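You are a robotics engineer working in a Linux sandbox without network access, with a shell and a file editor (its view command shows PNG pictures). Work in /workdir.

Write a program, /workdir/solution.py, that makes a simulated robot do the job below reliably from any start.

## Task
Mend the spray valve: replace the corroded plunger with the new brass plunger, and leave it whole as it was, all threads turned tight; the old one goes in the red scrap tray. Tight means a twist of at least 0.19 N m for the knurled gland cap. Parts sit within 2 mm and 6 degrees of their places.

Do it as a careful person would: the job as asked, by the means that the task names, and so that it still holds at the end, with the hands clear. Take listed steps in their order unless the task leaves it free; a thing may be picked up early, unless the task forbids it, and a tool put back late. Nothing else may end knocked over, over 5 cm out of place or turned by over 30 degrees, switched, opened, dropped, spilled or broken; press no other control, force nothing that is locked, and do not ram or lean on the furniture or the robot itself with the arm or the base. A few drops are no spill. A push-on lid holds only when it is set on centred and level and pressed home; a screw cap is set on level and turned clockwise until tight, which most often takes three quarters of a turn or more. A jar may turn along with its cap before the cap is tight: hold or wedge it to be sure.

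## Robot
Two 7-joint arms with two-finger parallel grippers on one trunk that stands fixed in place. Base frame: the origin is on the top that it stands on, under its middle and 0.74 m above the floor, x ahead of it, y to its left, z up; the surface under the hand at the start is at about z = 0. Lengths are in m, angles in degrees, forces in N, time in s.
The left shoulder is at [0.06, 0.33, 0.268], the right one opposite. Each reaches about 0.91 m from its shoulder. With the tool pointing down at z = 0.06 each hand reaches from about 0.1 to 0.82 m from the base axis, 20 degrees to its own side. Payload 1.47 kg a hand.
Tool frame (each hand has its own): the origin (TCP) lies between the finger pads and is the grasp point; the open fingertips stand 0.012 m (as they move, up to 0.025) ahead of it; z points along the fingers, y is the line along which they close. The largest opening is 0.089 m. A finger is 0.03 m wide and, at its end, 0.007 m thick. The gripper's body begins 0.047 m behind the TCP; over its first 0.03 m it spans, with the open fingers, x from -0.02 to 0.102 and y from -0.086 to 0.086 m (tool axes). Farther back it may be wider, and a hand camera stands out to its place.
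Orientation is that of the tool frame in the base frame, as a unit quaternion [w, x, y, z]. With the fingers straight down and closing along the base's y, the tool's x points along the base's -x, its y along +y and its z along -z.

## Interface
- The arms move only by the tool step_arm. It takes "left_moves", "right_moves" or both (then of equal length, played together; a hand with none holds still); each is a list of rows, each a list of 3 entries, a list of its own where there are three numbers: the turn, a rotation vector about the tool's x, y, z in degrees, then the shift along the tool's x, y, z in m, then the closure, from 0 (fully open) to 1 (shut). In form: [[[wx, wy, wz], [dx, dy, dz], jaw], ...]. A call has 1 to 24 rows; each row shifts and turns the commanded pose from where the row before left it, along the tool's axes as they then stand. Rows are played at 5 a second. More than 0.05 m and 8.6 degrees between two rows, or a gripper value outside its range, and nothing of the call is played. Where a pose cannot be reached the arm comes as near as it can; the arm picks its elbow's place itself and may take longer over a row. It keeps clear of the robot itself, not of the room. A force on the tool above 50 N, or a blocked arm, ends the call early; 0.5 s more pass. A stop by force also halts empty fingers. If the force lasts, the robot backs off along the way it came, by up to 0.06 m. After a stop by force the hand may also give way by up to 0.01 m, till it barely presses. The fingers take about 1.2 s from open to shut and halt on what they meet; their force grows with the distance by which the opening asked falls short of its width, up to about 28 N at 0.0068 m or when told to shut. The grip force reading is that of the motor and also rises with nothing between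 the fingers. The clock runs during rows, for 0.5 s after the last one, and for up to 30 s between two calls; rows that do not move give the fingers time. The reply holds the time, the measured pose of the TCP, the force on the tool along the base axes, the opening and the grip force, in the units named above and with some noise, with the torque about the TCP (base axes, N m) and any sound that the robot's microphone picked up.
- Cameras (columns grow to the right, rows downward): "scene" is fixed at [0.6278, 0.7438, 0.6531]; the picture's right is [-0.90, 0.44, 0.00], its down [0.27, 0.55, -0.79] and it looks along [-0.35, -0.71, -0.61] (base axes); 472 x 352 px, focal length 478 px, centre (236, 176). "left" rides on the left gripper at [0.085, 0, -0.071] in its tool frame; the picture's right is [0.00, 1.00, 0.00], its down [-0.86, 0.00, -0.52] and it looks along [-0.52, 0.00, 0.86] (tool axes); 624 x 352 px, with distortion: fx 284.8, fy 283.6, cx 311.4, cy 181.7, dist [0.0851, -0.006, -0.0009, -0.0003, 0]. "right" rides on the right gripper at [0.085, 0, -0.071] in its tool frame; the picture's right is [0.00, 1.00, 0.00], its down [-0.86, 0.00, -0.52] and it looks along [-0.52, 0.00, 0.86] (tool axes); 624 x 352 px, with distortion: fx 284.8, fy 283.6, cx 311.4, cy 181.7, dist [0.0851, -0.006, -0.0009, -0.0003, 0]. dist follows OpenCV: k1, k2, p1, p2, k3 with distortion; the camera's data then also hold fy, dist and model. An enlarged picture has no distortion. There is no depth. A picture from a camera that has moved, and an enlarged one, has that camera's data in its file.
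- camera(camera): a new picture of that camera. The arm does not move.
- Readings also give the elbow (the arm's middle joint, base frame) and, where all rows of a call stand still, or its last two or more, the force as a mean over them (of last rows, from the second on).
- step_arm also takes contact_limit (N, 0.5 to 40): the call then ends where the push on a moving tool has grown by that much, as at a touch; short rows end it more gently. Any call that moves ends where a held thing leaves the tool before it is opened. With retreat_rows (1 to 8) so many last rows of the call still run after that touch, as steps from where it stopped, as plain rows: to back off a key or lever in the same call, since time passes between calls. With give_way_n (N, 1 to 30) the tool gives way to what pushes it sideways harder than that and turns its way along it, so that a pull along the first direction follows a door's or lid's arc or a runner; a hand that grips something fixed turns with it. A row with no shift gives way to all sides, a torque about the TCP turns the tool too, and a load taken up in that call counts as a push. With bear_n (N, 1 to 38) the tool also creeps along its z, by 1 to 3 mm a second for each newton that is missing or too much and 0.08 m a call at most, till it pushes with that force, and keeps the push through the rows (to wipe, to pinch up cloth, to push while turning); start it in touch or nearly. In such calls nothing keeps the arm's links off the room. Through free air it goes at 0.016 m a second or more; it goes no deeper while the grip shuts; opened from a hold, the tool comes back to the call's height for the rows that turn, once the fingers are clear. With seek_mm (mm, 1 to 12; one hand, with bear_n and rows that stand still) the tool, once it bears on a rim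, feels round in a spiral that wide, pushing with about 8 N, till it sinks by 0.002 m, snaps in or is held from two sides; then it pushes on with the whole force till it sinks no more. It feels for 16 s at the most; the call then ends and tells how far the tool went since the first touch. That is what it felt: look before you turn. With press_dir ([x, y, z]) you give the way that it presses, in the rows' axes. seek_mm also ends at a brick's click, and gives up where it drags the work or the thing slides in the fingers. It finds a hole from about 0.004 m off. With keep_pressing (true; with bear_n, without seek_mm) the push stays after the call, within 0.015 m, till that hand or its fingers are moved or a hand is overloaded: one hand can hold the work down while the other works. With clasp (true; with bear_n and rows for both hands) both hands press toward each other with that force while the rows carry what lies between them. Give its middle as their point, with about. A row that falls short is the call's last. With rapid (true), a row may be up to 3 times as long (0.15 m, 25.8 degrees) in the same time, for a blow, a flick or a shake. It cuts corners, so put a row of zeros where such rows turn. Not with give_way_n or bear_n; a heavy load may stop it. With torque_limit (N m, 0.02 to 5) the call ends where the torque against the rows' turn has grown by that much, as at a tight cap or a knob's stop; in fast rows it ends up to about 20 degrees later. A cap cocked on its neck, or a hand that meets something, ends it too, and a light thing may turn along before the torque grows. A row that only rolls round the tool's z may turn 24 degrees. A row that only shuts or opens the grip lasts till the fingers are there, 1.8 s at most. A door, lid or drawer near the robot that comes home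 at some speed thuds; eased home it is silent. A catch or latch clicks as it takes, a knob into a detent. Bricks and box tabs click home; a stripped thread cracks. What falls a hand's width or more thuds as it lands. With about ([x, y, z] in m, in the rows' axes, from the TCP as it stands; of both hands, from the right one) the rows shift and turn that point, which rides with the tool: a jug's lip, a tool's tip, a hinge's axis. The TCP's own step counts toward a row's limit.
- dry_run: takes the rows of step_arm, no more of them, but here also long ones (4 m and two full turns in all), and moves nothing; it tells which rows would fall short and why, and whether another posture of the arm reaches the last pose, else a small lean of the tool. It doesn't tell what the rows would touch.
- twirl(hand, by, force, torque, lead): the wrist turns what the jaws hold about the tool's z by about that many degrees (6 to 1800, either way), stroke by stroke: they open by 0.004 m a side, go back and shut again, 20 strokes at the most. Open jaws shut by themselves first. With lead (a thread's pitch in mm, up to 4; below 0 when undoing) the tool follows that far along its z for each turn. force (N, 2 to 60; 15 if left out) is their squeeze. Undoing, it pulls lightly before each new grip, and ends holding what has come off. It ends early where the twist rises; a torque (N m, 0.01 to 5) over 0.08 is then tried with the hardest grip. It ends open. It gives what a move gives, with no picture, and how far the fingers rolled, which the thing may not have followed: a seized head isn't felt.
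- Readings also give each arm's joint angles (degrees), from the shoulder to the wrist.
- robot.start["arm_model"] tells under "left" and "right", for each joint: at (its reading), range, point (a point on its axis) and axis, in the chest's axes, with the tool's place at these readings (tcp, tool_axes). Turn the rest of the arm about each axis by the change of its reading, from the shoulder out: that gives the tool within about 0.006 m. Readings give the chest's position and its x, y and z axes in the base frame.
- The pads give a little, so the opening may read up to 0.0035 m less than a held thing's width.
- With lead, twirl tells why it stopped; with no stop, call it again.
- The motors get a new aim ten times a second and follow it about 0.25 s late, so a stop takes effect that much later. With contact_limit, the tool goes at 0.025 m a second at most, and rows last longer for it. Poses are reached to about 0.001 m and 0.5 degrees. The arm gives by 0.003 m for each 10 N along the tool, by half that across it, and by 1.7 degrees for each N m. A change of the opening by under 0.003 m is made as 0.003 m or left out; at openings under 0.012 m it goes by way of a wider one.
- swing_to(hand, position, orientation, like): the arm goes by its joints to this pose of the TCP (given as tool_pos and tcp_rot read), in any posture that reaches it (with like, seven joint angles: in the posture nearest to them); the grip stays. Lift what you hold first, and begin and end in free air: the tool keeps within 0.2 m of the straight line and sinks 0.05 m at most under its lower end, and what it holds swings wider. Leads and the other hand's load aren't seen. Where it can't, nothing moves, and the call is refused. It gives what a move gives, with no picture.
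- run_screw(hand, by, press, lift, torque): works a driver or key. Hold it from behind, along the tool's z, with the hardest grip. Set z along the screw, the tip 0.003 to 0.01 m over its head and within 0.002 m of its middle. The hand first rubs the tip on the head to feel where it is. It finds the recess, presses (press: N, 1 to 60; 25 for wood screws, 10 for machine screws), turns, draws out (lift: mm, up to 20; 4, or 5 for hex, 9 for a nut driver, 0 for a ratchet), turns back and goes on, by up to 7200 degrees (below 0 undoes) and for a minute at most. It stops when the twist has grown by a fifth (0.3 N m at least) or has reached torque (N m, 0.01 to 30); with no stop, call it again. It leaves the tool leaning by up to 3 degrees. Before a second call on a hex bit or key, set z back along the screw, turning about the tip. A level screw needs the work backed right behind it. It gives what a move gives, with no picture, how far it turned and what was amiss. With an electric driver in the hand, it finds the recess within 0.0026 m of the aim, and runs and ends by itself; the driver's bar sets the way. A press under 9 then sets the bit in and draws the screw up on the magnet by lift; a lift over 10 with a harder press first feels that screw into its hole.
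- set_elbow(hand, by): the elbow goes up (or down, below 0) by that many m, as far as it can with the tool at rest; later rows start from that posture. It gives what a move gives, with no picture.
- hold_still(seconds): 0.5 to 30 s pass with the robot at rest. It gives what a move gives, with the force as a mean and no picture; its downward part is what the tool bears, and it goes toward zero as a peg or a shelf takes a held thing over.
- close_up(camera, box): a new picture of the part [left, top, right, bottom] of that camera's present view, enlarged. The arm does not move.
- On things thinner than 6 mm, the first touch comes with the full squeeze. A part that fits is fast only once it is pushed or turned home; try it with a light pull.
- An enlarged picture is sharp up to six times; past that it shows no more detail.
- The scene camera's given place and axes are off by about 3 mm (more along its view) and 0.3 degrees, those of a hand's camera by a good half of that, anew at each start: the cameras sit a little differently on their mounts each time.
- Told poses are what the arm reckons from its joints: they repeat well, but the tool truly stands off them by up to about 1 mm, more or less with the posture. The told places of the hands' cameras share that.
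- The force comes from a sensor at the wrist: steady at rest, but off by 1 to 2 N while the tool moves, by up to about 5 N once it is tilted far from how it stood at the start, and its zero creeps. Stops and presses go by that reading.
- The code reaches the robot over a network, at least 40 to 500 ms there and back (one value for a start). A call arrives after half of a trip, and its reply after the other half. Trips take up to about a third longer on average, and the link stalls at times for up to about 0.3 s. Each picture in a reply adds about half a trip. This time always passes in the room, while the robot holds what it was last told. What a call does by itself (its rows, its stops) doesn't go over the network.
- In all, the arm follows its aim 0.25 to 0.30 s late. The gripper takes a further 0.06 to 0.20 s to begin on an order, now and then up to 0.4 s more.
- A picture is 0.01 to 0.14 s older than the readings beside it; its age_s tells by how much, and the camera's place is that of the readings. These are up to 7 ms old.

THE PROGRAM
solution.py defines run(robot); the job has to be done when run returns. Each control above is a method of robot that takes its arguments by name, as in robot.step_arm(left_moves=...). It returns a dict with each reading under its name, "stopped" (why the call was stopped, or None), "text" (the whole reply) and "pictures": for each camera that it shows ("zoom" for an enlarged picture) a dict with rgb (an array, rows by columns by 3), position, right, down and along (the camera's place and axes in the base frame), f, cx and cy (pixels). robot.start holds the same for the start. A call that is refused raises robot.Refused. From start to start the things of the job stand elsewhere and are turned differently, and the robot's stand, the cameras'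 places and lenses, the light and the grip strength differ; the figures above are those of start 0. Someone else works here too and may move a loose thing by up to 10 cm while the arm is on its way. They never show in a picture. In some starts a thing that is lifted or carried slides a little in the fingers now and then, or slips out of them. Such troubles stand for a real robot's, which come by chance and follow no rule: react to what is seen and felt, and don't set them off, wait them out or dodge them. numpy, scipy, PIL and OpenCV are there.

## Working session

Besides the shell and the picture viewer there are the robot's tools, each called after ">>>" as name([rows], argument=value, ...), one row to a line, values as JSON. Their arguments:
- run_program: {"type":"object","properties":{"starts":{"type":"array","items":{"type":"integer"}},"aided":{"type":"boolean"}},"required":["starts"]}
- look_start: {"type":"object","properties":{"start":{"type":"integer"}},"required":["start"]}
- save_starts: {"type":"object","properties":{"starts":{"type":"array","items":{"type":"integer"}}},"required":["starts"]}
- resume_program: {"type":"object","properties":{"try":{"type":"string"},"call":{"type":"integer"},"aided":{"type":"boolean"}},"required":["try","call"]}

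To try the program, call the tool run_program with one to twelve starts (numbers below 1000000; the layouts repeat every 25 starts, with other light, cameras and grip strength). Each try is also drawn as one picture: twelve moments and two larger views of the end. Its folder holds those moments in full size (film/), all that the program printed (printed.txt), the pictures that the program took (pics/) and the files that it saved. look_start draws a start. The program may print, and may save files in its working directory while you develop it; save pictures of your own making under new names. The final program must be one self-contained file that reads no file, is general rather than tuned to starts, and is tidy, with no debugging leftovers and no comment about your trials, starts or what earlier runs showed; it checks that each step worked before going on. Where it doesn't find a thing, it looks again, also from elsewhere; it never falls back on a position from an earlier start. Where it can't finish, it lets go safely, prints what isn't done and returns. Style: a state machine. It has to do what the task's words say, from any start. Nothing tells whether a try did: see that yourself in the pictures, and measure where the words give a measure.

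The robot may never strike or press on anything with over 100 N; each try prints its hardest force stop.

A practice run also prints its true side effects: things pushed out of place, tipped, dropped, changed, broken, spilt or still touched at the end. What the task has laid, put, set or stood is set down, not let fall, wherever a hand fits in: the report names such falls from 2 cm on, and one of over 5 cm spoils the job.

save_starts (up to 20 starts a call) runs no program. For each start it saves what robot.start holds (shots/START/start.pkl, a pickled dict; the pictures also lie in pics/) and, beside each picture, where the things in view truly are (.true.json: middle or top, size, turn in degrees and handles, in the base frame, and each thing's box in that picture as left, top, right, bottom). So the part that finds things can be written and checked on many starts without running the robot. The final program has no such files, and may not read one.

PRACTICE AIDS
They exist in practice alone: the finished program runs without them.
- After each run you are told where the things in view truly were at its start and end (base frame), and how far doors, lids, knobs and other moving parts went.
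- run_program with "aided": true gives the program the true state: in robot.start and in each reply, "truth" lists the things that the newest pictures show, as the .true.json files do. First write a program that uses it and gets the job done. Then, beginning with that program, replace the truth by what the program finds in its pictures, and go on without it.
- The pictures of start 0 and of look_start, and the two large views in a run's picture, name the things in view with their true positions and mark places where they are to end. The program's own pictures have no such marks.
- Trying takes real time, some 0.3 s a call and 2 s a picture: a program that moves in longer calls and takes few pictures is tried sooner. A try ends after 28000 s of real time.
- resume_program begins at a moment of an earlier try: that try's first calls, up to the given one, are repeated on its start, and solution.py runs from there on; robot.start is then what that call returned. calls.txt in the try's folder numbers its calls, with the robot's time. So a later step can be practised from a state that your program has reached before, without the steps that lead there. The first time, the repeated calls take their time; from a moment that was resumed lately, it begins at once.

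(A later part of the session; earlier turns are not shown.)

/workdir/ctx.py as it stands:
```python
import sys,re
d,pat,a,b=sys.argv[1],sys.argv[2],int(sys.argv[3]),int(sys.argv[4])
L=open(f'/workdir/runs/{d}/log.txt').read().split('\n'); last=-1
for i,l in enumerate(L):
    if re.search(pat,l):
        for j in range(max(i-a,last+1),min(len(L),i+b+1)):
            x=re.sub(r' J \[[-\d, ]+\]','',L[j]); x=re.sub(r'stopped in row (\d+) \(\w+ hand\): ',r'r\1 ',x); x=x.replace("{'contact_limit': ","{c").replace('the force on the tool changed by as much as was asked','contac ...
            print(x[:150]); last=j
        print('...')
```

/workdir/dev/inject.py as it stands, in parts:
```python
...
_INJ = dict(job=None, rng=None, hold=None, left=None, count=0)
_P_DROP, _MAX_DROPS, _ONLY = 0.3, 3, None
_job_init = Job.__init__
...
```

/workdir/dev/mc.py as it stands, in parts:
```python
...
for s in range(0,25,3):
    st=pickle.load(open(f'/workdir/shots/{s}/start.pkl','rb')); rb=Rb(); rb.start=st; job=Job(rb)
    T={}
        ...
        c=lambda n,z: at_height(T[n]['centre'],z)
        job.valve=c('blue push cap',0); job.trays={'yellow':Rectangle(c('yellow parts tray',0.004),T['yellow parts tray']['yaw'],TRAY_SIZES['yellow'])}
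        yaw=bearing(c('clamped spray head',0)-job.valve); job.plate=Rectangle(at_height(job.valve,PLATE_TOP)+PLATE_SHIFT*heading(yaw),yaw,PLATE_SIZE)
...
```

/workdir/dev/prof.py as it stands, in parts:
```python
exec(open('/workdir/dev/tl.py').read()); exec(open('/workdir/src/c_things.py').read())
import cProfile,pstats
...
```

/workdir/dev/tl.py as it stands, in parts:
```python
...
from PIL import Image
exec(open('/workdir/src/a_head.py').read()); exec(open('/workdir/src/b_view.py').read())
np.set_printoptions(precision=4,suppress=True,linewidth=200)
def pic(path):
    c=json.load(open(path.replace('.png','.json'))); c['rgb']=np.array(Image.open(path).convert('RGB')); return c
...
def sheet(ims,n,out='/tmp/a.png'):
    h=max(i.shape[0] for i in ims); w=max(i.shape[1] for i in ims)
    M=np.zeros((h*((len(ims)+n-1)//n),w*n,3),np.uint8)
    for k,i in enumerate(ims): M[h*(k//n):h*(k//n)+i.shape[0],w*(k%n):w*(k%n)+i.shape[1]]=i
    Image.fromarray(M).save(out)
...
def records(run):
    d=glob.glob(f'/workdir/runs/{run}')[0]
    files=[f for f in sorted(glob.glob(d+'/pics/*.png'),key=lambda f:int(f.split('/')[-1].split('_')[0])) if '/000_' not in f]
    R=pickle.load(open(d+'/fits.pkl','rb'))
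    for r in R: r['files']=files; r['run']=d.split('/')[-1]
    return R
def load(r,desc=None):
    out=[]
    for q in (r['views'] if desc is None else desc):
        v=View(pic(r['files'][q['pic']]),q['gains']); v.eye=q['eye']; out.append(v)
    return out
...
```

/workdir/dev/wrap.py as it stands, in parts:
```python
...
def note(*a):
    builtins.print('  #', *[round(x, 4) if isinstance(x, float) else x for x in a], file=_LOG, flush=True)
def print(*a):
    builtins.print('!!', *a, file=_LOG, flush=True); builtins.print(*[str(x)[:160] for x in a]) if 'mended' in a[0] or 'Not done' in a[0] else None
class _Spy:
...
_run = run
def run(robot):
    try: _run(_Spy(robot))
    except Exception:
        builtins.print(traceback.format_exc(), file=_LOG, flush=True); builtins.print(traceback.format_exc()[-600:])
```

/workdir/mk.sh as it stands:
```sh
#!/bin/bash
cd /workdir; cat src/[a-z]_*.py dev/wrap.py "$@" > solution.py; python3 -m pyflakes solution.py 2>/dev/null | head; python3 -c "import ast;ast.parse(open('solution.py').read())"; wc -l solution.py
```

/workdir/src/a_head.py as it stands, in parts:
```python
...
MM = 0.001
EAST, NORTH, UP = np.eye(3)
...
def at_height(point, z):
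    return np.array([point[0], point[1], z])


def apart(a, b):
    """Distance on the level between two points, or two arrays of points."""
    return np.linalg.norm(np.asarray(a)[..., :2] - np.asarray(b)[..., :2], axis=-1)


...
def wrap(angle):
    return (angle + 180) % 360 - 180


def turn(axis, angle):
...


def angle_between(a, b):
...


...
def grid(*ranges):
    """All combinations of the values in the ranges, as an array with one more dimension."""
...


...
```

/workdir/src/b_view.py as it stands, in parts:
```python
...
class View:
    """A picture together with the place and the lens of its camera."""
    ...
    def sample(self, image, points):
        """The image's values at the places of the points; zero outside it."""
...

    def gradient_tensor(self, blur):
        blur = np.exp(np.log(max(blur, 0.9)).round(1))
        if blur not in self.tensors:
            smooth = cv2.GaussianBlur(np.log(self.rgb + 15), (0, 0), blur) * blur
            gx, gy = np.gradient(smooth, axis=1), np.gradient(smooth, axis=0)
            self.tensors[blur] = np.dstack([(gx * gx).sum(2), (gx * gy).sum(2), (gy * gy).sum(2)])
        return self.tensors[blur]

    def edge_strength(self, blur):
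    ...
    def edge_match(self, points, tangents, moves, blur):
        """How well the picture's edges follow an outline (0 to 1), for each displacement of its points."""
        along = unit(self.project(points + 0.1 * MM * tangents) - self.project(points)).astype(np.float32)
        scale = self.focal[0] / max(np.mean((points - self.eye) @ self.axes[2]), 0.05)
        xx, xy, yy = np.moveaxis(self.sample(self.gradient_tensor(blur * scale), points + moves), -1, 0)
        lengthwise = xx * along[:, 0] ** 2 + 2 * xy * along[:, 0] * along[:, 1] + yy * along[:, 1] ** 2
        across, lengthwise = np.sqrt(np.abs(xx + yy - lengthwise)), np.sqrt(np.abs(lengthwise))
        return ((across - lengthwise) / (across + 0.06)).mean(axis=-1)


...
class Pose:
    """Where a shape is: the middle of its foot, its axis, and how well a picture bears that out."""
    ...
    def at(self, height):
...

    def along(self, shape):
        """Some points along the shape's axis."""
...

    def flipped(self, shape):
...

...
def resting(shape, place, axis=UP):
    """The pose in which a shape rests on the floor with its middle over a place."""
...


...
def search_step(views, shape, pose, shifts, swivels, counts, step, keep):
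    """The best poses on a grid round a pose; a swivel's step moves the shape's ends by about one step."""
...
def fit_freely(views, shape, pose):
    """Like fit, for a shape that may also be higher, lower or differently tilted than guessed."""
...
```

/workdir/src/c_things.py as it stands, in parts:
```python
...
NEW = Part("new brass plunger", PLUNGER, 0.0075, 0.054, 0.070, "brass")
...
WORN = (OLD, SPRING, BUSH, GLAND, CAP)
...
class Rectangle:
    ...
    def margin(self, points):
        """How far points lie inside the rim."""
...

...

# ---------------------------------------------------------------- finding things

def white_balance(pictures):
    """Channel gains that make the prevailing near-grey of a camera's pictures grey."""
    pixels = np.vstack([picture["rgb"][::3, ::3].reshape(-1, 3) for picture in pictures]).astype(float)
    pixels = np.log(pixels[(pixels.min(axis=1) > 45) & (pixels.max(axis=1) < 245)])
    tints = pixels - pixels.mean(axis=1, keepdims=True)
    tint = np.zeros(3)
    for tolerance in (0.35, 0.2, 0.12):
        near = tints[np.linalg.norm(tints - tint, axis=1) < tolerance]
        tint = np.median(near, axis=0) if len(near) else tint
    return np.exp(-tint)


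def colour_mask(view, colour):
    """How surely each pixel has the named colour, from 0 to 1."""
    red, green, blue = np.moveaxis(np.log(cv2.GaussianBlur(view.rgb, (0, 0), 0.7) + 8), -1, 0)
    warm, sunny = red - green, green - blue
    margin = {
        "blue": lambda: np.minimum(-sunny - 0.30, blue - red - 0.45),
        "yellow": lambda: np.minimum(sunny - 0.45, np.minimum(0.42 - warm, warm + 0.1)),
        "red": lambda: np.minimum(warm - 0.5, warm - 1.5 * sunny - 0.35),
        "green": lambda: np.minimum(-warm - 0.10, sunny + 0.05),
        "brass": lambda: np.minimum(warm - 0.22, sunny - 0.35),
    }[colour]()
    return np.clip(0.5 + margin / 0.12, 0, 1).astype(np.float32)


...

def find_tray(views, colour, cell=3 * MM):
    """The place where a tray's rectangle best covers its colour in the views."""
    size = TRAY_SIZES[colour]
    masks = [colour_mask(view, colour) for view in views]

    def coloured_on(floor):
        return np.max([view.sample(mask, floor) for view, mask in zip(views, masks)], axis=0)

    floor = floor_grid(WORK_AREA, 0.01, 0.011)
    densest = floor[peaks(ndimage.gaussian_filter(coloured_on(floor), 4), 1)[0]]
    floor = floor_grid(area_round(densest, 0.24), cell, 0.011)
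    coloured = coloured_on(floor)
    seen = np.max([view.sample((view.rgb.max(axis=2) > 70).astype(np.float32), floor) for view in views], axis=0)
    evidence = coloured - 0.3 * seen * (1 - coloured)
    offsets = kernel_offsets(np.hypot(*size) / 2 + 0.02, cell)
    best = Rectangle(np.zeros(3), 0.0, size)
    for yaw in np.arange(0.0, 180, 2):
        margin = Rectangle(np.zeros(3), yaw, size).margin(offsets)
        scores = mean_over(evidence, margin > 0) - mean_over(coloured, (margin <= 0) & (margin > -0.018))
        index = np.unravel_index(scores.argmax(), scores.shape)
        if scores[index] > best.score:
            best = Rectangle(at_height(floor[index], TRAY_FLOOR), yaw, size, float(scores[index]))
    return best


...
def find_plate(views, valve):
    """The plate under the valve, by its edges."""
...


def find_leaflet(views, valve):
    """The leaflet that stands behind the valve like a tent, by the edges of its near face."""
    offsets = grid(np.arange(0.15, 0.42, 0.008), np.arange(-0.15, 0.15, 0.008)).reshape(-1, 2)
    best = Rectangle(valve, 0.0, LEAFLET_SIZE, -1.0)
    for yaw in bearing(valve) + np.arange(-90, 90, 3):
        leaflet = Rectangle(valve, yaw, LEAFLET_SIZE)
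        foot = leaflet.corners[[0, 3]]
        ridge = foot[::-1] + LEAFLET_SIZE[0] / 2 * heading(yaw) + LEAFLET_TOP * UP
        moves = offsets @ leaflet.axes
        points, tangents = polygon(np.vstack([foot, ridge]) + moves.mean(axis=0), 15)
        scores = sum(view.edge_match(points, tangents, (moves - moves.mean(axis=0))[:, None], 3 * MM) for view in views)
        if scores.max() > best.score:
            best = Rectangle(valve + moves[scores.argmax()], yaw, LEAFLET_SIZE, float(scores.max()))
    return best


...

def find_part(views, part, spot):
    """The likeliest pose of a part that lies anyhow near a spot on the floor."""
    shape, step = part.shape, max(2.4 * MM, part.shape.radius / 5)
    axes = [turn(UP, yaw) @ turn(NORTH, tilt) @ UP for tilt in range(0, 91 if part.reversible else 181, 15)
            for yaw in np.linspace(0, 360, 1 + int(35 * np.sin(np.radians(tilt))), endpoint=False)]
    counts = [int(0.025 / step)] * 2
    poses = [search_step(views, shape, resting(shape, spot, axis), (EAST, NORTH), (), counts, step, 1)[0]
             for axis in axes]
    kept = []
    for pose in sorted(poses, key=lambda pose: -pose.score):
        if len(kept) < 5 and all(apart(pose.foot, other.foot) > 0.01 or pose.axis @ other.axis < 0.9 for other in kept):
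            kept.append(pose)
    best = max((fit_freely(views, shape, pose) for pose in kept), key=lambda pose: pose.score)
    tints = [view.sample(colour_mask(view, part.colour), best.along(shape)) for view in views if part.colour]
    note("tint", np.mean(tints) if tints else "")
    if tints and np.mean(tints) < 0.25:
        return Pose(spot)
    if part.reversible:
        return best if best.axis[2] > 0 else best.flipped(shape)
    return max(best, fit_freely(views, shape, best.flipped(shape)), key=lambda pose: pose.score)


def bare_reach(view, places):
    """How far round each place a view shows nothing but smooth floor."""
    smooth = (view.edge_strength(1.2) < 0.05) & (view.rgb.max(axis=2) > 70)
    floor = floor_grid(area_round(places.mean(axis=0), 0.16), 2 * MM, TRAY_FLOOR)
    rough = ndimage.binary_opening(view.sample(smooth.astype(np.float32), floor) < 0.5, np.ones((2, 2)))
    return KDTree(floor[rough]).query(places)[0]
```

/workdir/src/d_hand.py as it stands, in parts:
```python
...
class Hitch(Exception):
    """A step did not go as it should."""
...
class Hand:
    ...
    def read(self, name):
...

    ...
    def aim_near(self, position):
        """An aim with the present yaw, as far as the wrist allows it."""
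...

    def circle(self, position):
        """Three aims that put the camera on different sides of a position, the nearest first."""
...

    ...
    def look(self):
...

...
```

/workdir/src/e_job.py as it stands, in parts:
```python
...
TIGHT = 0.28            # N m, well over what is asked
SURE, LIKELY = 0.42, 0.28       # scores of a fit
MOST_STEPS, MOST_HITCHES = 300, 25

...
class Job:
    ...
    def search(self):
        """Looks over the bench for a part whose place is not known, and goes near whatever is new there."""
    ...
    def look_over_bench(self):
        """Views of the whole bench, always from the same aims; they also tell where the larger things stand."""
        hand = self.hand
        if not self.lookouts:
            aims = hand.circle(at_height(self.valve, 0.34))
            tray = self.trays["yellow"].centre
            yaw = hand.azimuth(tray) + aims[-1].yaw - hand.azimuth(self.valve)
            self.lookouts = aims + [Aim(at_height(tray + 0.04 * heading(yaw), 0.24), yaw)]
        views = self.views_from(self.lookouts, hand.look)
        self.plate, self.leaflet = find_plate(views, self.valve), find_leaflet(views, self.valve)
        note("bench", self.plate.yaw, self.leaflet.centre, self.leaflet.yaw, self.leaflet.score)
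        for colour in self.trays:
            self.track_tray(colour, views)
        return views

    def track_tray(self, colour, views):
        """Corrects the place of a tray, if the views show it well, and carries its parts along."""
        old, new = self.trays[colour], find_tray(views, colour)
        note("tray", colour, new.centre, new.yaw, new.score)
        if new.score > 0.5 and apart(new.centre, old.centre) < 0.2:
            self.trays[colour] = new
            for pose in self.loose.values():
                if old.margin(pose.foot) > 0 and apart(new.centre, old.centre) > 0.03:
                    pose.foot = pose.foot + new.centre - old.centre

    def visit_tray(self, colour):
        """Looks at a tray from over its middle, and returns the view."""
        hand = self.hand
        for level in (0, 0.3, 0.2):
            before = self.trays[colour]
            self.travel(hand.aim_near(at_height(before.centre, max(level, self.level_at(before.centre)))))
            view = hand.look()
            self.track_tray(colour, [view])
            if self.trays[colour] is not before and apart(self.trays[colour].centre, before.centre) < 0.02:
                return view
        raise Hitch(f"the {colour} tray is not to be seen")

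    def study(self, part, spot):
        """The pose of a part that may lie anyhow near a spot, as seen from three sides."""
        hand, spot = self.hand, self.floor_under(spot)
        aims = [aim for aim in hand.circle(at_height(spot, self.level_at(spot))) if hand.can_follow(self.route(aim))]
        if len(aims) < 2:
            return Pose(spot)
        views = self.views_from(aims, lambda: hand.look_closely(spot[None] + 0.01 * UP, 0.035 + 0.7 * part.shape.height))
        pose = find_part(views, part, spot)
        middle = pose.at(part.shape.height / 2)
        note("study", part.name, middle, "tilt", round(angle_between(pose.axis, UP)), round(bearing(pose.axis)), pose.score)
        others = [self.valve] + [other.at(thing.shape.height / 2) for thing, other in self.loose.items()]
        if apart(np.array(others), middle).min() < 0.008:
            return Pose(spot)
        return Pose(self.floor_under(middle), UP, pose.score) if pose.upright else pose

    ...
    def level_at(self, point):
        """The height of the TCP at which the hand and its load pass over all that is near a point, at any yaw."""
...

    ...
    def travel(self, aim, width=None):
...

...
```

```bash
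cd /workdir && python3 - <<'E'
def sub(f,a,b,n=1):
    s=open(f).read(); assert s.count(a)>=1,(f,a); open(f,'w').write(s.replace(a,b))
sub('src/b_view.py','''    def gradient_tensor(self, blur):
        blur = np.exp(np.log(max(blur, 0.9)).round(1))
        if blur not in self.tensors:
            smooth = cv2.GaussianBlur(np.log(self.rgb + 15), (0, 0), blur) * blur
            gx, gy = np.gradient(smooth, axis=1), np.gradient(smooth, axis=0)
            self.tensors[blur] = np.dstack([(gx * gx).sum(2), (gx * gy).sum(2), (gy * gy).sum(2)])
        return self.tensors[blur]
''','''    def gradient_tensor(self, blur):
        """The products of the picture's slopes, summed over its colours; the blur is in pixels."""
        smooth = cv2.GaussianBlur(np.log(self.rgb + 15), (0, 0), blur)
        gx, gy = (cv2.Sobel(smooth, -1, *order, ksize=1, scale=blur / 2) for order in ((1, 0), (0, 1)))
        return np.dstack([cv2.transform(product, np.ones((1, 3))) for product in (gx * gx, gx * gy, gy * gy)])
''')
sub('src/b_view.py','''        scale = self.focal[0] / max(np.mean((points - self.eye) @ self.axes[2]), 0.05)
        xx, xy, yy = np.moveaxis(self.sample(self.gradient_tensor(blur * scale), points + moves), -1, 0)
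''','''        if blur not in self.tensors:
            scale = self.focal[0] / max(np.mean((points - self.eye) @ self.axes[2]), 0.05)
            self.tensors[blur] = self.gradient_tensor(max(blur * scale, 0.9))
        xx, xy, yy = np.moveaxis(self.sample(self.tensors[blur], points + moves), -1, 0)
''')
s=open('src/c_things.py').read()
a=s.index('def find_part('); b=s.index('def bare_reach')
s=s[:a]+'''def best_resting(views, shape, spot, tilts):
    """The best pose of a shape near a spot on the floor, starting from these tilts."""
    step = max(2.4 * MM, shape.radius / 5)
    axes = [turn(UP, yaw) @ turn(NORTH, tilt) @ UP for tilt in tilts
            for yaw in np.linspace(0, 360, 1 + int(35 * np.sin(np.radians(tilt))), endpoint=False)]
    poses = [search_step(views, shape, resting(shape, spot, axis), (EAST, NORTH), (), [int(0.025 / step)] * 2, step, 1)[0]
             for axis in axes]
    kept = []
    for pose in sorted(poses, key=lambda pose: -pose.score):
        if len(kept) < 3 and all(apart(pose.foot, other.foot) > 0.01 or pose.axis @ other.axis < 0.9 for other in kept):
            kept.append(pose)
    return max((fit_freely(views, shape, pose) for pose in kept), key=lambda pose: pose.score)


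def find_part(views, part, spot):
    """The likeliest pose of a part near a spot on the floor: on end, on its side or else leaning."""
    shape, best = part.shape, Pose(spot)
    for tilts in ((0, 180), (90,), (20, 45, 70, 110, 135, 160)):
        if best.score < SURE:
            best = max(best, best_resting(views, shape, spot, tilts), key=lambda pose: pose.score)
    tints = [view.sample(colour_mask(view, part.colour), best.along(shape)) for view in views if part.colour]
    note("tint", np.mean(tints) if tints else "")
    if tints and np.mean(tints) < 0.25:
        return Pose(spot)
    if part.reversible:
        return best if best.axis[2] > 0 else best.flipped(shape)
    return max(best, fit_freely(views, shape, best.flipped(shape)), key=lambda pose: pose.score)


'''+s[b:]
s=s.replace('''# ---------------------------------------------------------------- finding things

''','''# ---------------------------------------------------------------- finding things

SURE, LIKELY = 0.42, 0.28       # scores of a fit


''')
s=s.replace("grid(np.arange(0.15, 0.42, 0.008), np.arange(-0.15, 0.15, 0.008))","grid(np.arange(0.15, 0.42, 0.009), np.arange(-0.15, 0.15, 0.012))").replace("moves.mean(axis=0), 15)","moves.mean(axis=0), 10)")
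open('src/c_things.py','w').write(s)
sub('src/e_job.py','''SURE, LIKELY = 0.42, 0.28       # scores of a fit
''','')
sub('src/e_job.py','''        self.plate, self.leaflet = find_plate(views, self.valve), find_leaflet(views, self.valve)
''','''        if not self.plate:
            self.plate, self.leaflet = find_plate(views, self.valve), find_leaflet(views, self.valve)
''')
sub('dev/wrap.py','''    try: _run(_Spy(robot))
''','''    try:
        _run(_Spy(robot))
        import resource; builtins.print('  # total cpu', _time.process_time(), 'rss', resource.getrusage(0).ru_maxrss // 1000, file=_LOG, flush=True)
''')
E
cat > dev/replay.py <<'E'
exec(open('/workdir/dev/tl.py').read()); exec(open('/workdir/src/c_things.py').read())
import resource
for run in sorted(glob.glob('/workdir/runs/'+sys.argv[1])):
    try: R=records(run.split('/')[-1])
    except Exception as e: continue
    seen=set()
    for r in R:
        if r['name']!=sys.argv[2]: continue
        t=time.process_time()
        if r['name']=='find_leaflet':
            if seen: continue
            seen.add(1); l=find_leaflet(load(r),r['valve']); T=r['truth']['spray valve leaflet']
            print(r['run'],((l.centre-T[0])@l.axes.T*1000).round(),round(wrap(l.yaw-T[2]-90)),round(l.score,2),round(time.process_time()-t,1))
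        else:
            part=[p for p in WORN+(NEW,) if p.name==r['part']][0]; T=r['truth'].get(part.name)
            key=(part.name,tuple(np.round(r['args'][:2],2)))
            if key in seen: continue
            seen.add(key)
            spot=r['args'] if r['args'][2]!=0.01 else at_height(r['args'],0.004)
            p=find_part(load(r),part,spot); m=p.at(part.shape.height/2)
            print(r['run'],part.name[:12],'err',((m-T[0])*1000).round() if T else None,'tilt',round(angle_between(p.axis,UP)),T and T[1],'score %.2f was %.2f cpu %.1f'%(p.score,r['found'][2],time.process_time()-t))
print(resource.getrusage(0).ru_maxrss//1000)
E
python3 dev/replay.py '02[13]*' find_leaflet; python3 dev/replay.py '02[13]*' find_part
```

```text
021_start50 [3. 7.] -1 0.58 1.2
021_start53 [ 4. 19.] 0 0.55 0.9
021_start56 [ 8. 21.] -1 0.52 0.9
021_start59 [7. 3.] 2 0.6 0.8
023_start51 [10.  2.] -1 0.61 0.8
023_start52 [4. 9.] 1 0.59 0.8
023_start53 [ 4. 19.] 0 0.56 0.8
023_start54 [2. 2.] 0 0.7 0.8
023_start57 [ 3. -4.] -1 0.55 0.8
023_start58 [-1.  3.] -1 0.58 0.8
023_start59 [7. 3.] 2 0.58 0.9
023_start60 [-1. 19.] -2 0.45 1.0
023_start61 [7. 4.] -3 0.49 0.8
125
021_start50 new brass pl err [1. 1. 0.] tilt 0 0 score 0.69 was 0.69 cpu 0.5
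021_start50 return sprin err [ 1. -0. -0.] tilt 1 0 score 0.45 was 0.46 cpu 0.4
021_start50 gland bush err [-52.  25.   1.] tilt 74 0 score 0.03 was 0.02 cpu 2.0
021_start50 gland bush err [1. 1. 0.] tilt 1 0 score 0.65 was 0.65 cpu 0.4
021_start53 new brass pl err [ 1.  0. -0.] tilt 0 0 score 0.68 was 0.68 cpu 0.5
021_start53 new brass pl err [ 0.  0. -0.] tilt 92 95 score 0.54 was 0.55 cpu 1.1
021_start56 new brass pl err [-0. -1. -0.] tilt 0 0 score 0.69 was 0.69 cpu 0.5
021_start56 new brass pl err [0. 0. 0.] tilt 94 95 score 0.56 was 0.56 cpu 1.1
021_start56 new brass pl err [0. 0. 0.] tilt 93 95 score 0.56 was 0.55 cpu 1.1
021_start56 new brass pl err [-0. -0.  0.] tilt 94 95 score 0.57 was 0.56 cpu 1.1
021_start59 new brass pl err [-0.  0.  0.] tilt 0 0 score 0.66 was 0.66 cpu 0.5
023_start51 new brass pl err [-1.  0. -0.] tilt 0 0 score 0.67 was 0.67 cpu 0.5
023_start51 corroded plu err [ 1. -0. -1.] tilt 94 95 score 0.43 was 0.43 cpu 1.1
023_start54 new brass pl err [-1.  2.  0.] tilt 0 0 score 0.68 was 0.69 cpu 0.5
023_start54 blue push ca err [-1.  0.  0.] tilt 1 0 score 0.74 was 0.75 cpu 0.5
023_start54 knurled glan err [-1.  0. -2.] tilt 180 180 score 0.45 was 0.45 cpu 1.3
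023_start58 new brass pl err [ 0.  0. -0.] tilt 0 0 score 0.68 was 0.68 cpu 0.5
023_start58 return sprin err [ 0.  0. -1.] tilt 89 90 score 0.34 was 0.34 cpu 1.7
023_start58 return sprin err [-42.  73.   4.] tilt 23 90 score 0.10 was 0.14 cpu 1.7
023_start58 return sprin err [-42.  45.   8.] tilt 66 90 score 0.15 was 0.16 cpu 1.6
023_start58 return sprin err [-43. 151.   0.] tilt 90 90 score 0.29 was 0.29 cpu 1.6
023_start58 return sprin err [ 0.  0. -0.] tilt 86 90 score 0.33 was 0.33 cpu 1.5
023_start58 return sprin err [ 0.  0. -1.] tilt 88 90 score 0.34 was 0.36 cpu 1.7
023_start58 return sprin err [ 0.  1. -1.] tilt 1 180 score 0.53 was 0.53 cpu 0.4
023_start58 blue push ca err [0. 0. 0.] tilt 0 0 score 0.61 was 0.61 cpu 0.5
160
```

```bash
cd /workdir && python3 sumr.py 023 | grep -v "UNFINISHED$" | cut -c1-190 | awk '{k=$0; sub(/@[0-9]+/,"",k); if(k!=p) print; p=k}' | head -70
```

```text
      @168 !! INJECT corroded plunger [0.1732, -0.0267, 0.1438]
      @168 !! set_down: the held thing left the tool
      @199 !! pick_up: there is no way for the hand to take or leave the corroded plunger
      @250 !! Not done: the new brass plunger is not on the valve; the return spring is not on the valve; the gland bush is not on the valve;
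      @54 !! INJECT blue push cap [0.3108, 0.1402, 0.1167]
      @54 !! set_down: the held thing left the tool
      @120 !! INJECT knurled gland cap [0.3741, 0.0739, 0.1527]
      @120 !! set_down: the held thing left the tool
      @214 !! set_down: the red tray is not to be seen
      @408 !! Not done: the new brass plunger is not on the valve; the return spring is not on the valve; the gland bush is not on the valve;
      slide corroded plunger 22 22 22 23 22 23 22 22 23 22 23 22 22 22 22 22 22 22 22 22 23 23 22 23 23 24 24 24 23 24 24 24 24 24 23 23 23 23 23 23 23 23 23 23 23 23 22 23 24 24 23 23 24 23
023_start58 calls 542 OK
      @134 !! INJECT return spring [0.4449, 0.3481, 0.1322]
      @134 !! set_down: the held thing left the tool
      @262 !! pick_up: the fingers met something on the way to the return spring
      @486 !! INJECT blue push cap [0.3421, 0.1828, 0.1775]
      @486 !! put_on: the held thing left the tool
      @533 STOP the left tool went since the first touch: [-0.0015, 0.0006, 0.0002] stopped in row 2 (left hand): it sank
      slide return spring 20 20 20 19 19 20 20 tilt 90.0
      slide return spring 23 22 24 tilt 115.0
      slide return spring 21 21 21 21 21 21 tilt 180.0
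```

```bash
cd /workdir && python3 ctx.py 023_start54 'red tray is not' 22 12 | cut -c1-170 | head -38; grep -h '# tray' runs/023_start58/log.txt runs/021_start50/log.txt | head -24
```

```text
      T corroded plunger [0.411, -0.086, 0.18] 0 -99.0
207 close_up right
  # hold corroded plunger -0.1 [ 0.4735  0.     53.4   ] 0.4029
208 close_up right
  # valve 0 0.0 [ 0.  -0.3  0. ] 0.5289
== set_down corroded plunger 0
209 step_ r 1  t440.4/1190 [0.4109, -0.0849, 0.2022] F [0.0, 0.1, -0.3] T -0.02 op 0.0077 27.6  
210 step_ r 11  t443.9/1197 [0.3395, -0.3467, 0.1428] F [-0.1, 0.0, -0.4] T -0.01 op 0.0077 27.8  
      T corroded plunger [0.339, -0.348, 0.121] 0 -99.0
      T insulating tape [0.62, -0.52, 0.01] 0 -90.0
211 camera right
      T corroded plunger [0.339, -0.348, 0.12] 0 -99.0
  # tray red [ 0.341 -0.35   0.004] 90.0 0.411
212 step_ r 5  t448.3/1207 [0.3394, -0.3468, 0.2989] F [0.0, -0.3, -0.1] T -0.02 op 0.0077 27.9  
      T corroded plunger [0.339, -0.348, 0.277] 0 -99.0
213 camera right
      T corroded plunger [0.339, -0.348, 0.276] 0 -99.0
  # tray red [ 0.34  -0.349  0.004] 90.0 0.4073
214 step_ r 4  t452.5/1218 [0.3396, -0.3466, 0.199] F [-0.1, -0.2, -0.1] T -0.02 op 0.0077 27.9  
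      T corroded plunger [0.339, -0.347, 0.177] 0 -99.0
215 camera right
  # tray red [ 0.341 -0.35   0.004] 90.0 0.2692
!! set_down: the red tray is not to be seen
== recover corroded plunger 0
216 dry_run every row is in reach
217 step_ r 1  t457.0/1229 [0.3396, -0.3467, 0.1993] F [0.0, -0.3, 0.0] T -0.02 op 0.0077 27.8  
== set_down corroded plunger 0
218 step_ r 3  t458.9/1233 [0.3396, -0.3467, 0.143] F [0.2, 0.0, 0.1] T -0.02 op 0.0077 27.8  
      T corroded plunger [0.339, -0.347, 0.121] 0 -99.0
219 camera right
      T corroded plunger [0.339, -0.347, 0.12] 0 -99.0
  # tray red [ 0.341 -0.35   0.004] 90.0 0.4165
220 step_ r 5  t463.3/1243 [0.3392, -0.347, 0.2989] F [-0.5, -0.3, 0.0] T -0.02 op 0.0077 28.2  
      T corroded plunger [0.339, -0.348, 0.277] 0 -99.0
221 camera right
...
      T corroded plunger [0.339, -0.348, 0.276] 0 -99.0
  # tray red [ 0.34  -0.349  0.004] 90.0 0.4135
  # tray yellow [0.463 0.374 0.004] 50.0 0.9019
  # tray red [ 0.173 -0.027  0.004] 46.0 0.8903
  # tray yellow [0.463 0.375 0.004] 50.0 0.7865
  # tray yellow [0.464 0.374 0.004] 50.0 0.7048
  # tray yellow [0.462 0.375 0.004] 50.0 0.6954
  # tray yellow [0.463 0.375 0.004] 50.0 0.8758
  # tray red [ 0.17  -0.027  0.004] 44.0 0.8902
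  # tray red [ 0.17  -0.029  0.004] 44.0 0.9295
  # tray yellow [0.462 0.377 0.004] 50.0 0.6953
  # tray yellow [0.463 0.374 0.004] 50.0 0.7601
  # tray yellow [0.463 0.374 0.004] 50.0 0.8982
  # tray red [ 0.173 -0.026  0.004] 46.0 0.8732
  # tray yellow [0.527 0.343 0.004] 54.0 0.8775
  # tray red [ 0.17  -0.026  0.004] 44.0 0.9111
  # tray yellow [0.525 0.341 0.004] 54.0 0.7295
  # tray yellow [0.524 0.341 0.004] 54.0 0.7024
  # tray yellow [0.524 0.34  0.004] 54.0 0.6958
  # tray yellow [0.525 0.341 0.004] 54.0 0.7034
  # tray red [ 0.17  -0.03   0.004] 44.0 0.9148
  # tray yellow [0.525 0.342 0.004] 54.0 0.857
  # tray red [ 0.17  -0.026  0.004] 44.0 0.8771
  # tray yellow [0.527 0.342 0.004] 54.0 0.8458
  # tray red [ 0.17  -0.026  0.004] 44.0 0.879
  # tray yellow [0.526 0.342 0.004] 54.0 0.8593
```

```bash
cd /workdir && cat > dev/t54.py <<'E'
exec(open('/workdir/dev/tl.py').read()); exec(open('/workdir/src/c_things.py').read())
fs=sorted(glob.glob('/workdir/runs/023_start54/pics/*_right.png'),key=lambda f:int(f.split('/')[-1].split('_')[0]))
g=white_balance([pic(fs[0])]); print(g); ims=[]
sel=[f for f in fs if apart(np.array(pic(f)['position']),(0.34,-0.35))<0.1][:3]; print(sel)
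for f in sel:
    v=View(pic(f),g); ims.append(v.rgb.clip(0,255).astype(np.uint8))
for f in sel:
    v=View(pic(f),g); ims.append(np.dstack([colour_mask(v,'red')*255]*3).astype(np.uint8))
    print(v.sample(v.rgb,np.array([[0.34+d,-0.35+e,0.004] for d in (-0.04,0.04) for e in (-0.04,0.04)])).round())
sheet(ims,3)
E
python3 dev/t54.py
```

```text
[0.9337 0.9774 1.0958]
['/workdir/runs/023_start54/pics/000_right.png', '/workdir/runs/023_start54/pics/249_right.png', '/workdir/runs/023_start54/pics/252_right.png']
[[185.  76.  72.]
 [192.  74.  72.]
 [177.  66.  62.]
 [197.  82.  80.]]
[[182. 100. 101.]
 [194. 117. 120.]
 [171.  91.  91.]
 [184. 105. 109.]]
[[192. 112. 114.]
 [199. 121. 122.]
 [196. 115. 118.]
 [196. 123. 124.]]
```

View /tmp/a.png

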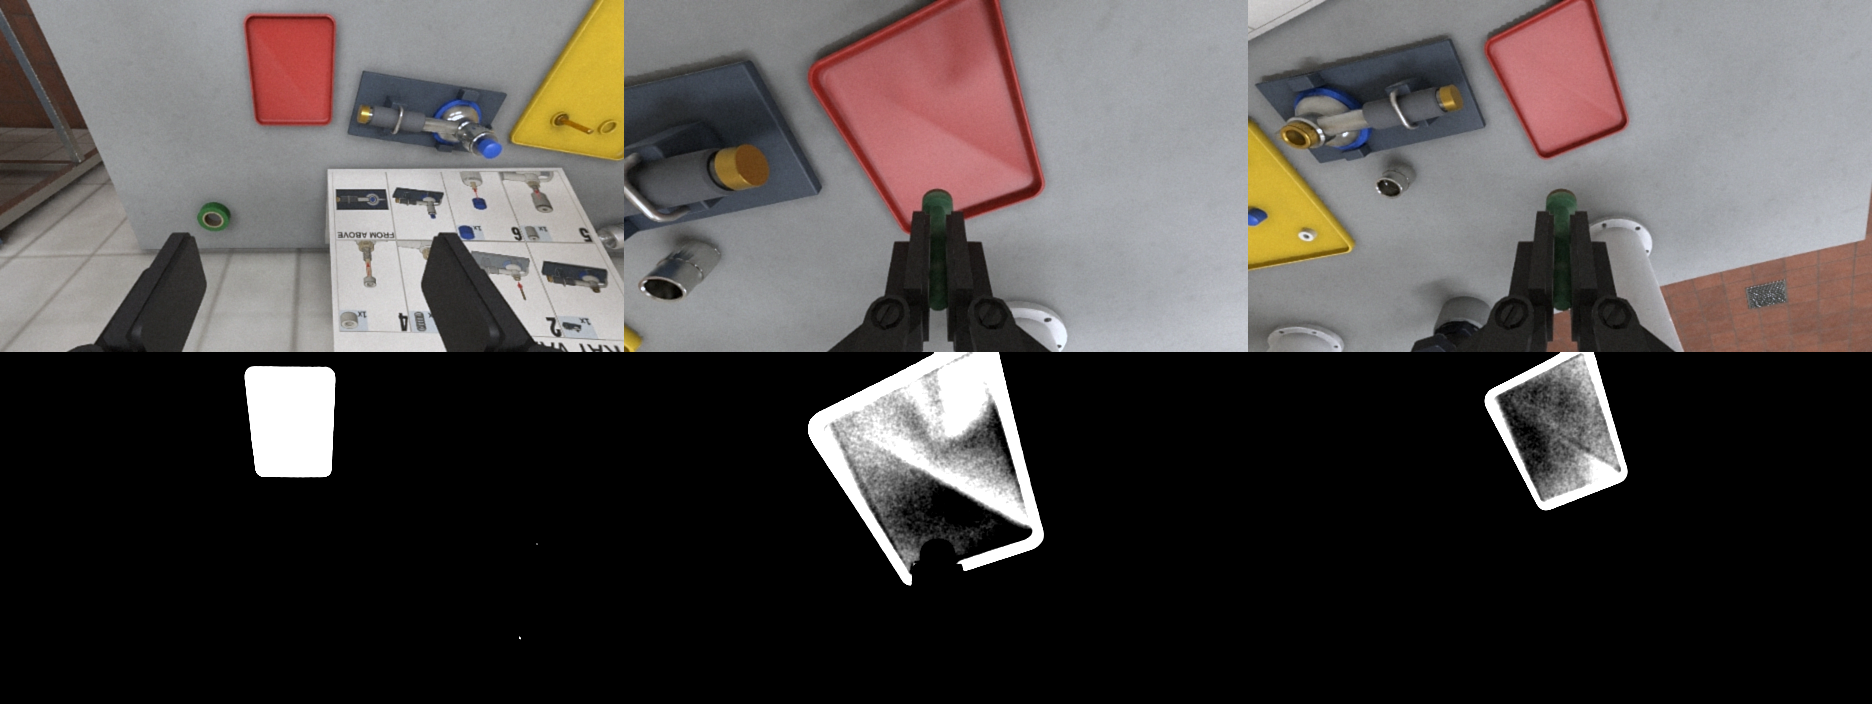

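```bash
cd /workdir && cat > dev/traytest.py <<'E'
exec(open('/workdir/dev/tl.py').read()); src=open('/workdir/src/c_things.py').read()
new=src.replace('np.minimum(warm - 0.5, warm - 1.5 * sunny - 0.35)','np.minimum(warm - 0.25, warm - 1.5 * sunny - 0.28)').replace('np.minimum(sunny - 0.45, np.minimum(0.42 - warm, warm + 0.1))','np.minimum(sunny - 0.28 - 0.5 * np.abs(warm), np.minimum(0.42 - warm, warm + 0.1))')
A={**globals()};B={**globals()}; exec(src,A); exec(new,B); exec(src)
import re
for s in range(25):
    st=pickle.load(open(f'/workdir/shots/{s}/start.pkl','rb')); P=st['pictures']
    views=[View(p,white_balance([p])) for p in P.values()]; o=[]
    for c in ('red','yellow'):
        a,b=A['find_tray'](views,c),B['find_tray'](views,c)
        o.append('%s %.2f %.2f d%.0f'%(c,a.score,b.score,1000*apart(a.centre,b.centre)))
    print(s,*o)
# close views over the trays in earlier runs
out={'red':[],'yellow':[]}
for d in sorted(glob.glob('/workdir/runs/018_*')+glob.glob('/workdir/runs/019_*')+glob.glob('/workdir/runs/023_start5[48]')):
    L=open(d+'/log.txt').read()
    for c,n in (('red','valve scrap|red scrap tray'),('yellow','yellow parts tray')):
        m=re.search(r'T (?:%s) \[(.*?)\]'%n,L)
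        if not m: continue
        T=np.array(eval(m.group(1))); k=0
        for f in sorted(glob.glob(d+'/pics/*t.png')):
            j=json.load(open(f.replace('.png','.json')))
            if '/000_' in f or apart(np.array(j['position']),T)>0.095 or j['position'][2]>0.33 or k>=2: continue
            k+=1; v=[View(pic(f),white_balance([pic(re.sub(r'/\d+_(left|right).png',r'/000_\1.png',f))]))]
            a,b=A['find_tray'](v,c),B['find_tray'](v,c); out[c].append((a.score,b.score,1000*apart(a.centre,T),1000*apart(b.centre,T)))
for c,o in out.items():
    o=np.array(o); print(c,len(o),'min',o.min(0),'median',np.median(o,0),'max',o.max(0))
E
python3 dev/traytest.py
```

```text
0 red 0.84 0.76 d1 yellow 0.82 0.76 d0
1 red 0.83 0.81 d5 yellow 0.85 0.80 d4
2 red 0.95 0.92 d0 yellow 0.84 0.79 d0
3 red 0.82 0.79 d3 yellow 0.86 0.81 d0
4 red 0.88 0.81 d0 yellow 0.74 0.71 d19
5 red 0.94 0.90 d0 yellow 0.84 0.80 d3
6 red 0.95 0.91 d0 yellow 0.77 0.73 d3
7 red 0.67 0.67 d23 yellow 0.77 0.73 d3
8 red 0.93 0.93 d0 yellow 0.88 0.83 d0
9 red 0.80 0.76 d0 yellow 0.86 0.81 d0
10 red 0.56 0.61 d4 yellow 0.89 0.86 d0
11 red 0.88 0.81 d1 yellow 0.38 0.39 d0
12 red 0.89 0.85 d0 yellow 0.89 0.83 d0
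13 red 0.88 0.87 d0 yellow 0.84 0.79 d3
14 red 0.81 0.81 d0 yellow 0.82 0.78 d3
15 red 0.94 0.90 d0 yellow 0.86 0.83 d0
16 red 0.89 0.83 d0 yellow 0.87 0.83 d0
17 red 0.90 0.86 d0 yellow 0.92 0.88 d0
18 red 0.94 0.92 d2 yellow 0.88 0.85 d3
19 red 0.87 0.84 d3 yellow 0.94 0.90 d0
20 red 0.75 0.68 d0 yellow 0.80 0.76 d0
21 red 0.74 0.74 d3 yellow 0.88 0.83 d0
22 red 0.77 0.70 d1 yellow 0.84 0.79 d3
23 red 0.81 0.77 d3 yellow 0.91 0.87 d2
24 red 0.87 0.83 d0 yellow 0.83 0.78 d0
red 30 min [0.2551 0.3283 0.     0.    ] median [0.9362 0.925  1.7071 2.    ] max [0.966  0.9535 4.2426 6.    ]
yellow 52 min [0.7162 0.7133 0.     0.    ] median [0.872  0.8649 2.9142 3.1623] max [0.9478 0.9454 7.8102 7.8102]
```

```bash
cd /workdir && python3 - <<'E'
def sub(f,a,b,n=1):
    s=open(f).read(); assert s.count(a)>=1,(f,a); open(f,'w').write(s.replace(a,b))
sub('src/c_things.py','np.minimum(warm - 0.5, warm - 1.5 * sunny - 0.35)','np.minimum(warm - 0.25, warm - 1.5 * sunny - 0.28)')
sub('src/c_things.py','np.minimum(sunny - 0.45, np.minimum(0.42 - warm, warm + 0.1))','np.minimum(sunny - 0.28 - 0.5 * np.abs(warm), 0.26 - np.abs(warm - 0.16))')
s=open('src/e_job.py').read()
a=s.index('    def track_tray('); b=s.index('    def study(')
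s=s[:a]+'''    def track_tray(self, colour, views):
        """Tells whether the views show a tray in its place; if they show it elsewhere, it is followed."""
        old, new = self.trays[colour], find_tray(views, colour)
        moved = apart(new.centre, old.centre)
        note("tray", colour, new.centre, new.yaw, new.score)
        if new.score > 0.5 and moved < 0.2:
            self.trays[colour] = new
            for pose in self.loose.values():
                if old.margin(pose.foot) > 0 and moved > 0.03:
                    pose.foot = pose.foot + new.centre - old.centre
        return new.score > 0.25 and moved < 0.02

    def visit_tray(self, colour):
        """Looks at a tray from over its middle, if need be from higher up and other sides; returns the view."""
        hand = self.hand
        for level, side in ((0, None), (0.3, 0), (0.2, 1), (0.2, 2)):
            place = self.trays[colour].centre
            place = at_height(place, max(level, self.level_at(place)))
            self.travel(hand.aim_near(place) if side is None else hand.circle(place)[side])
            view = hand.look()
            if self.track_tray(colour, [view]):
                return view
        raise Hitch(f"the {colour} tray is not to be seen")

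'''+s[b:]
open('src/e_job.py','w').write(s)
sub('dev/inject.py',"0.3, 3, None","0.7, 2, ('knurled gland cap',)")
E
./mk.sh dev/inject.py
```

```text
1529 solution.py
```

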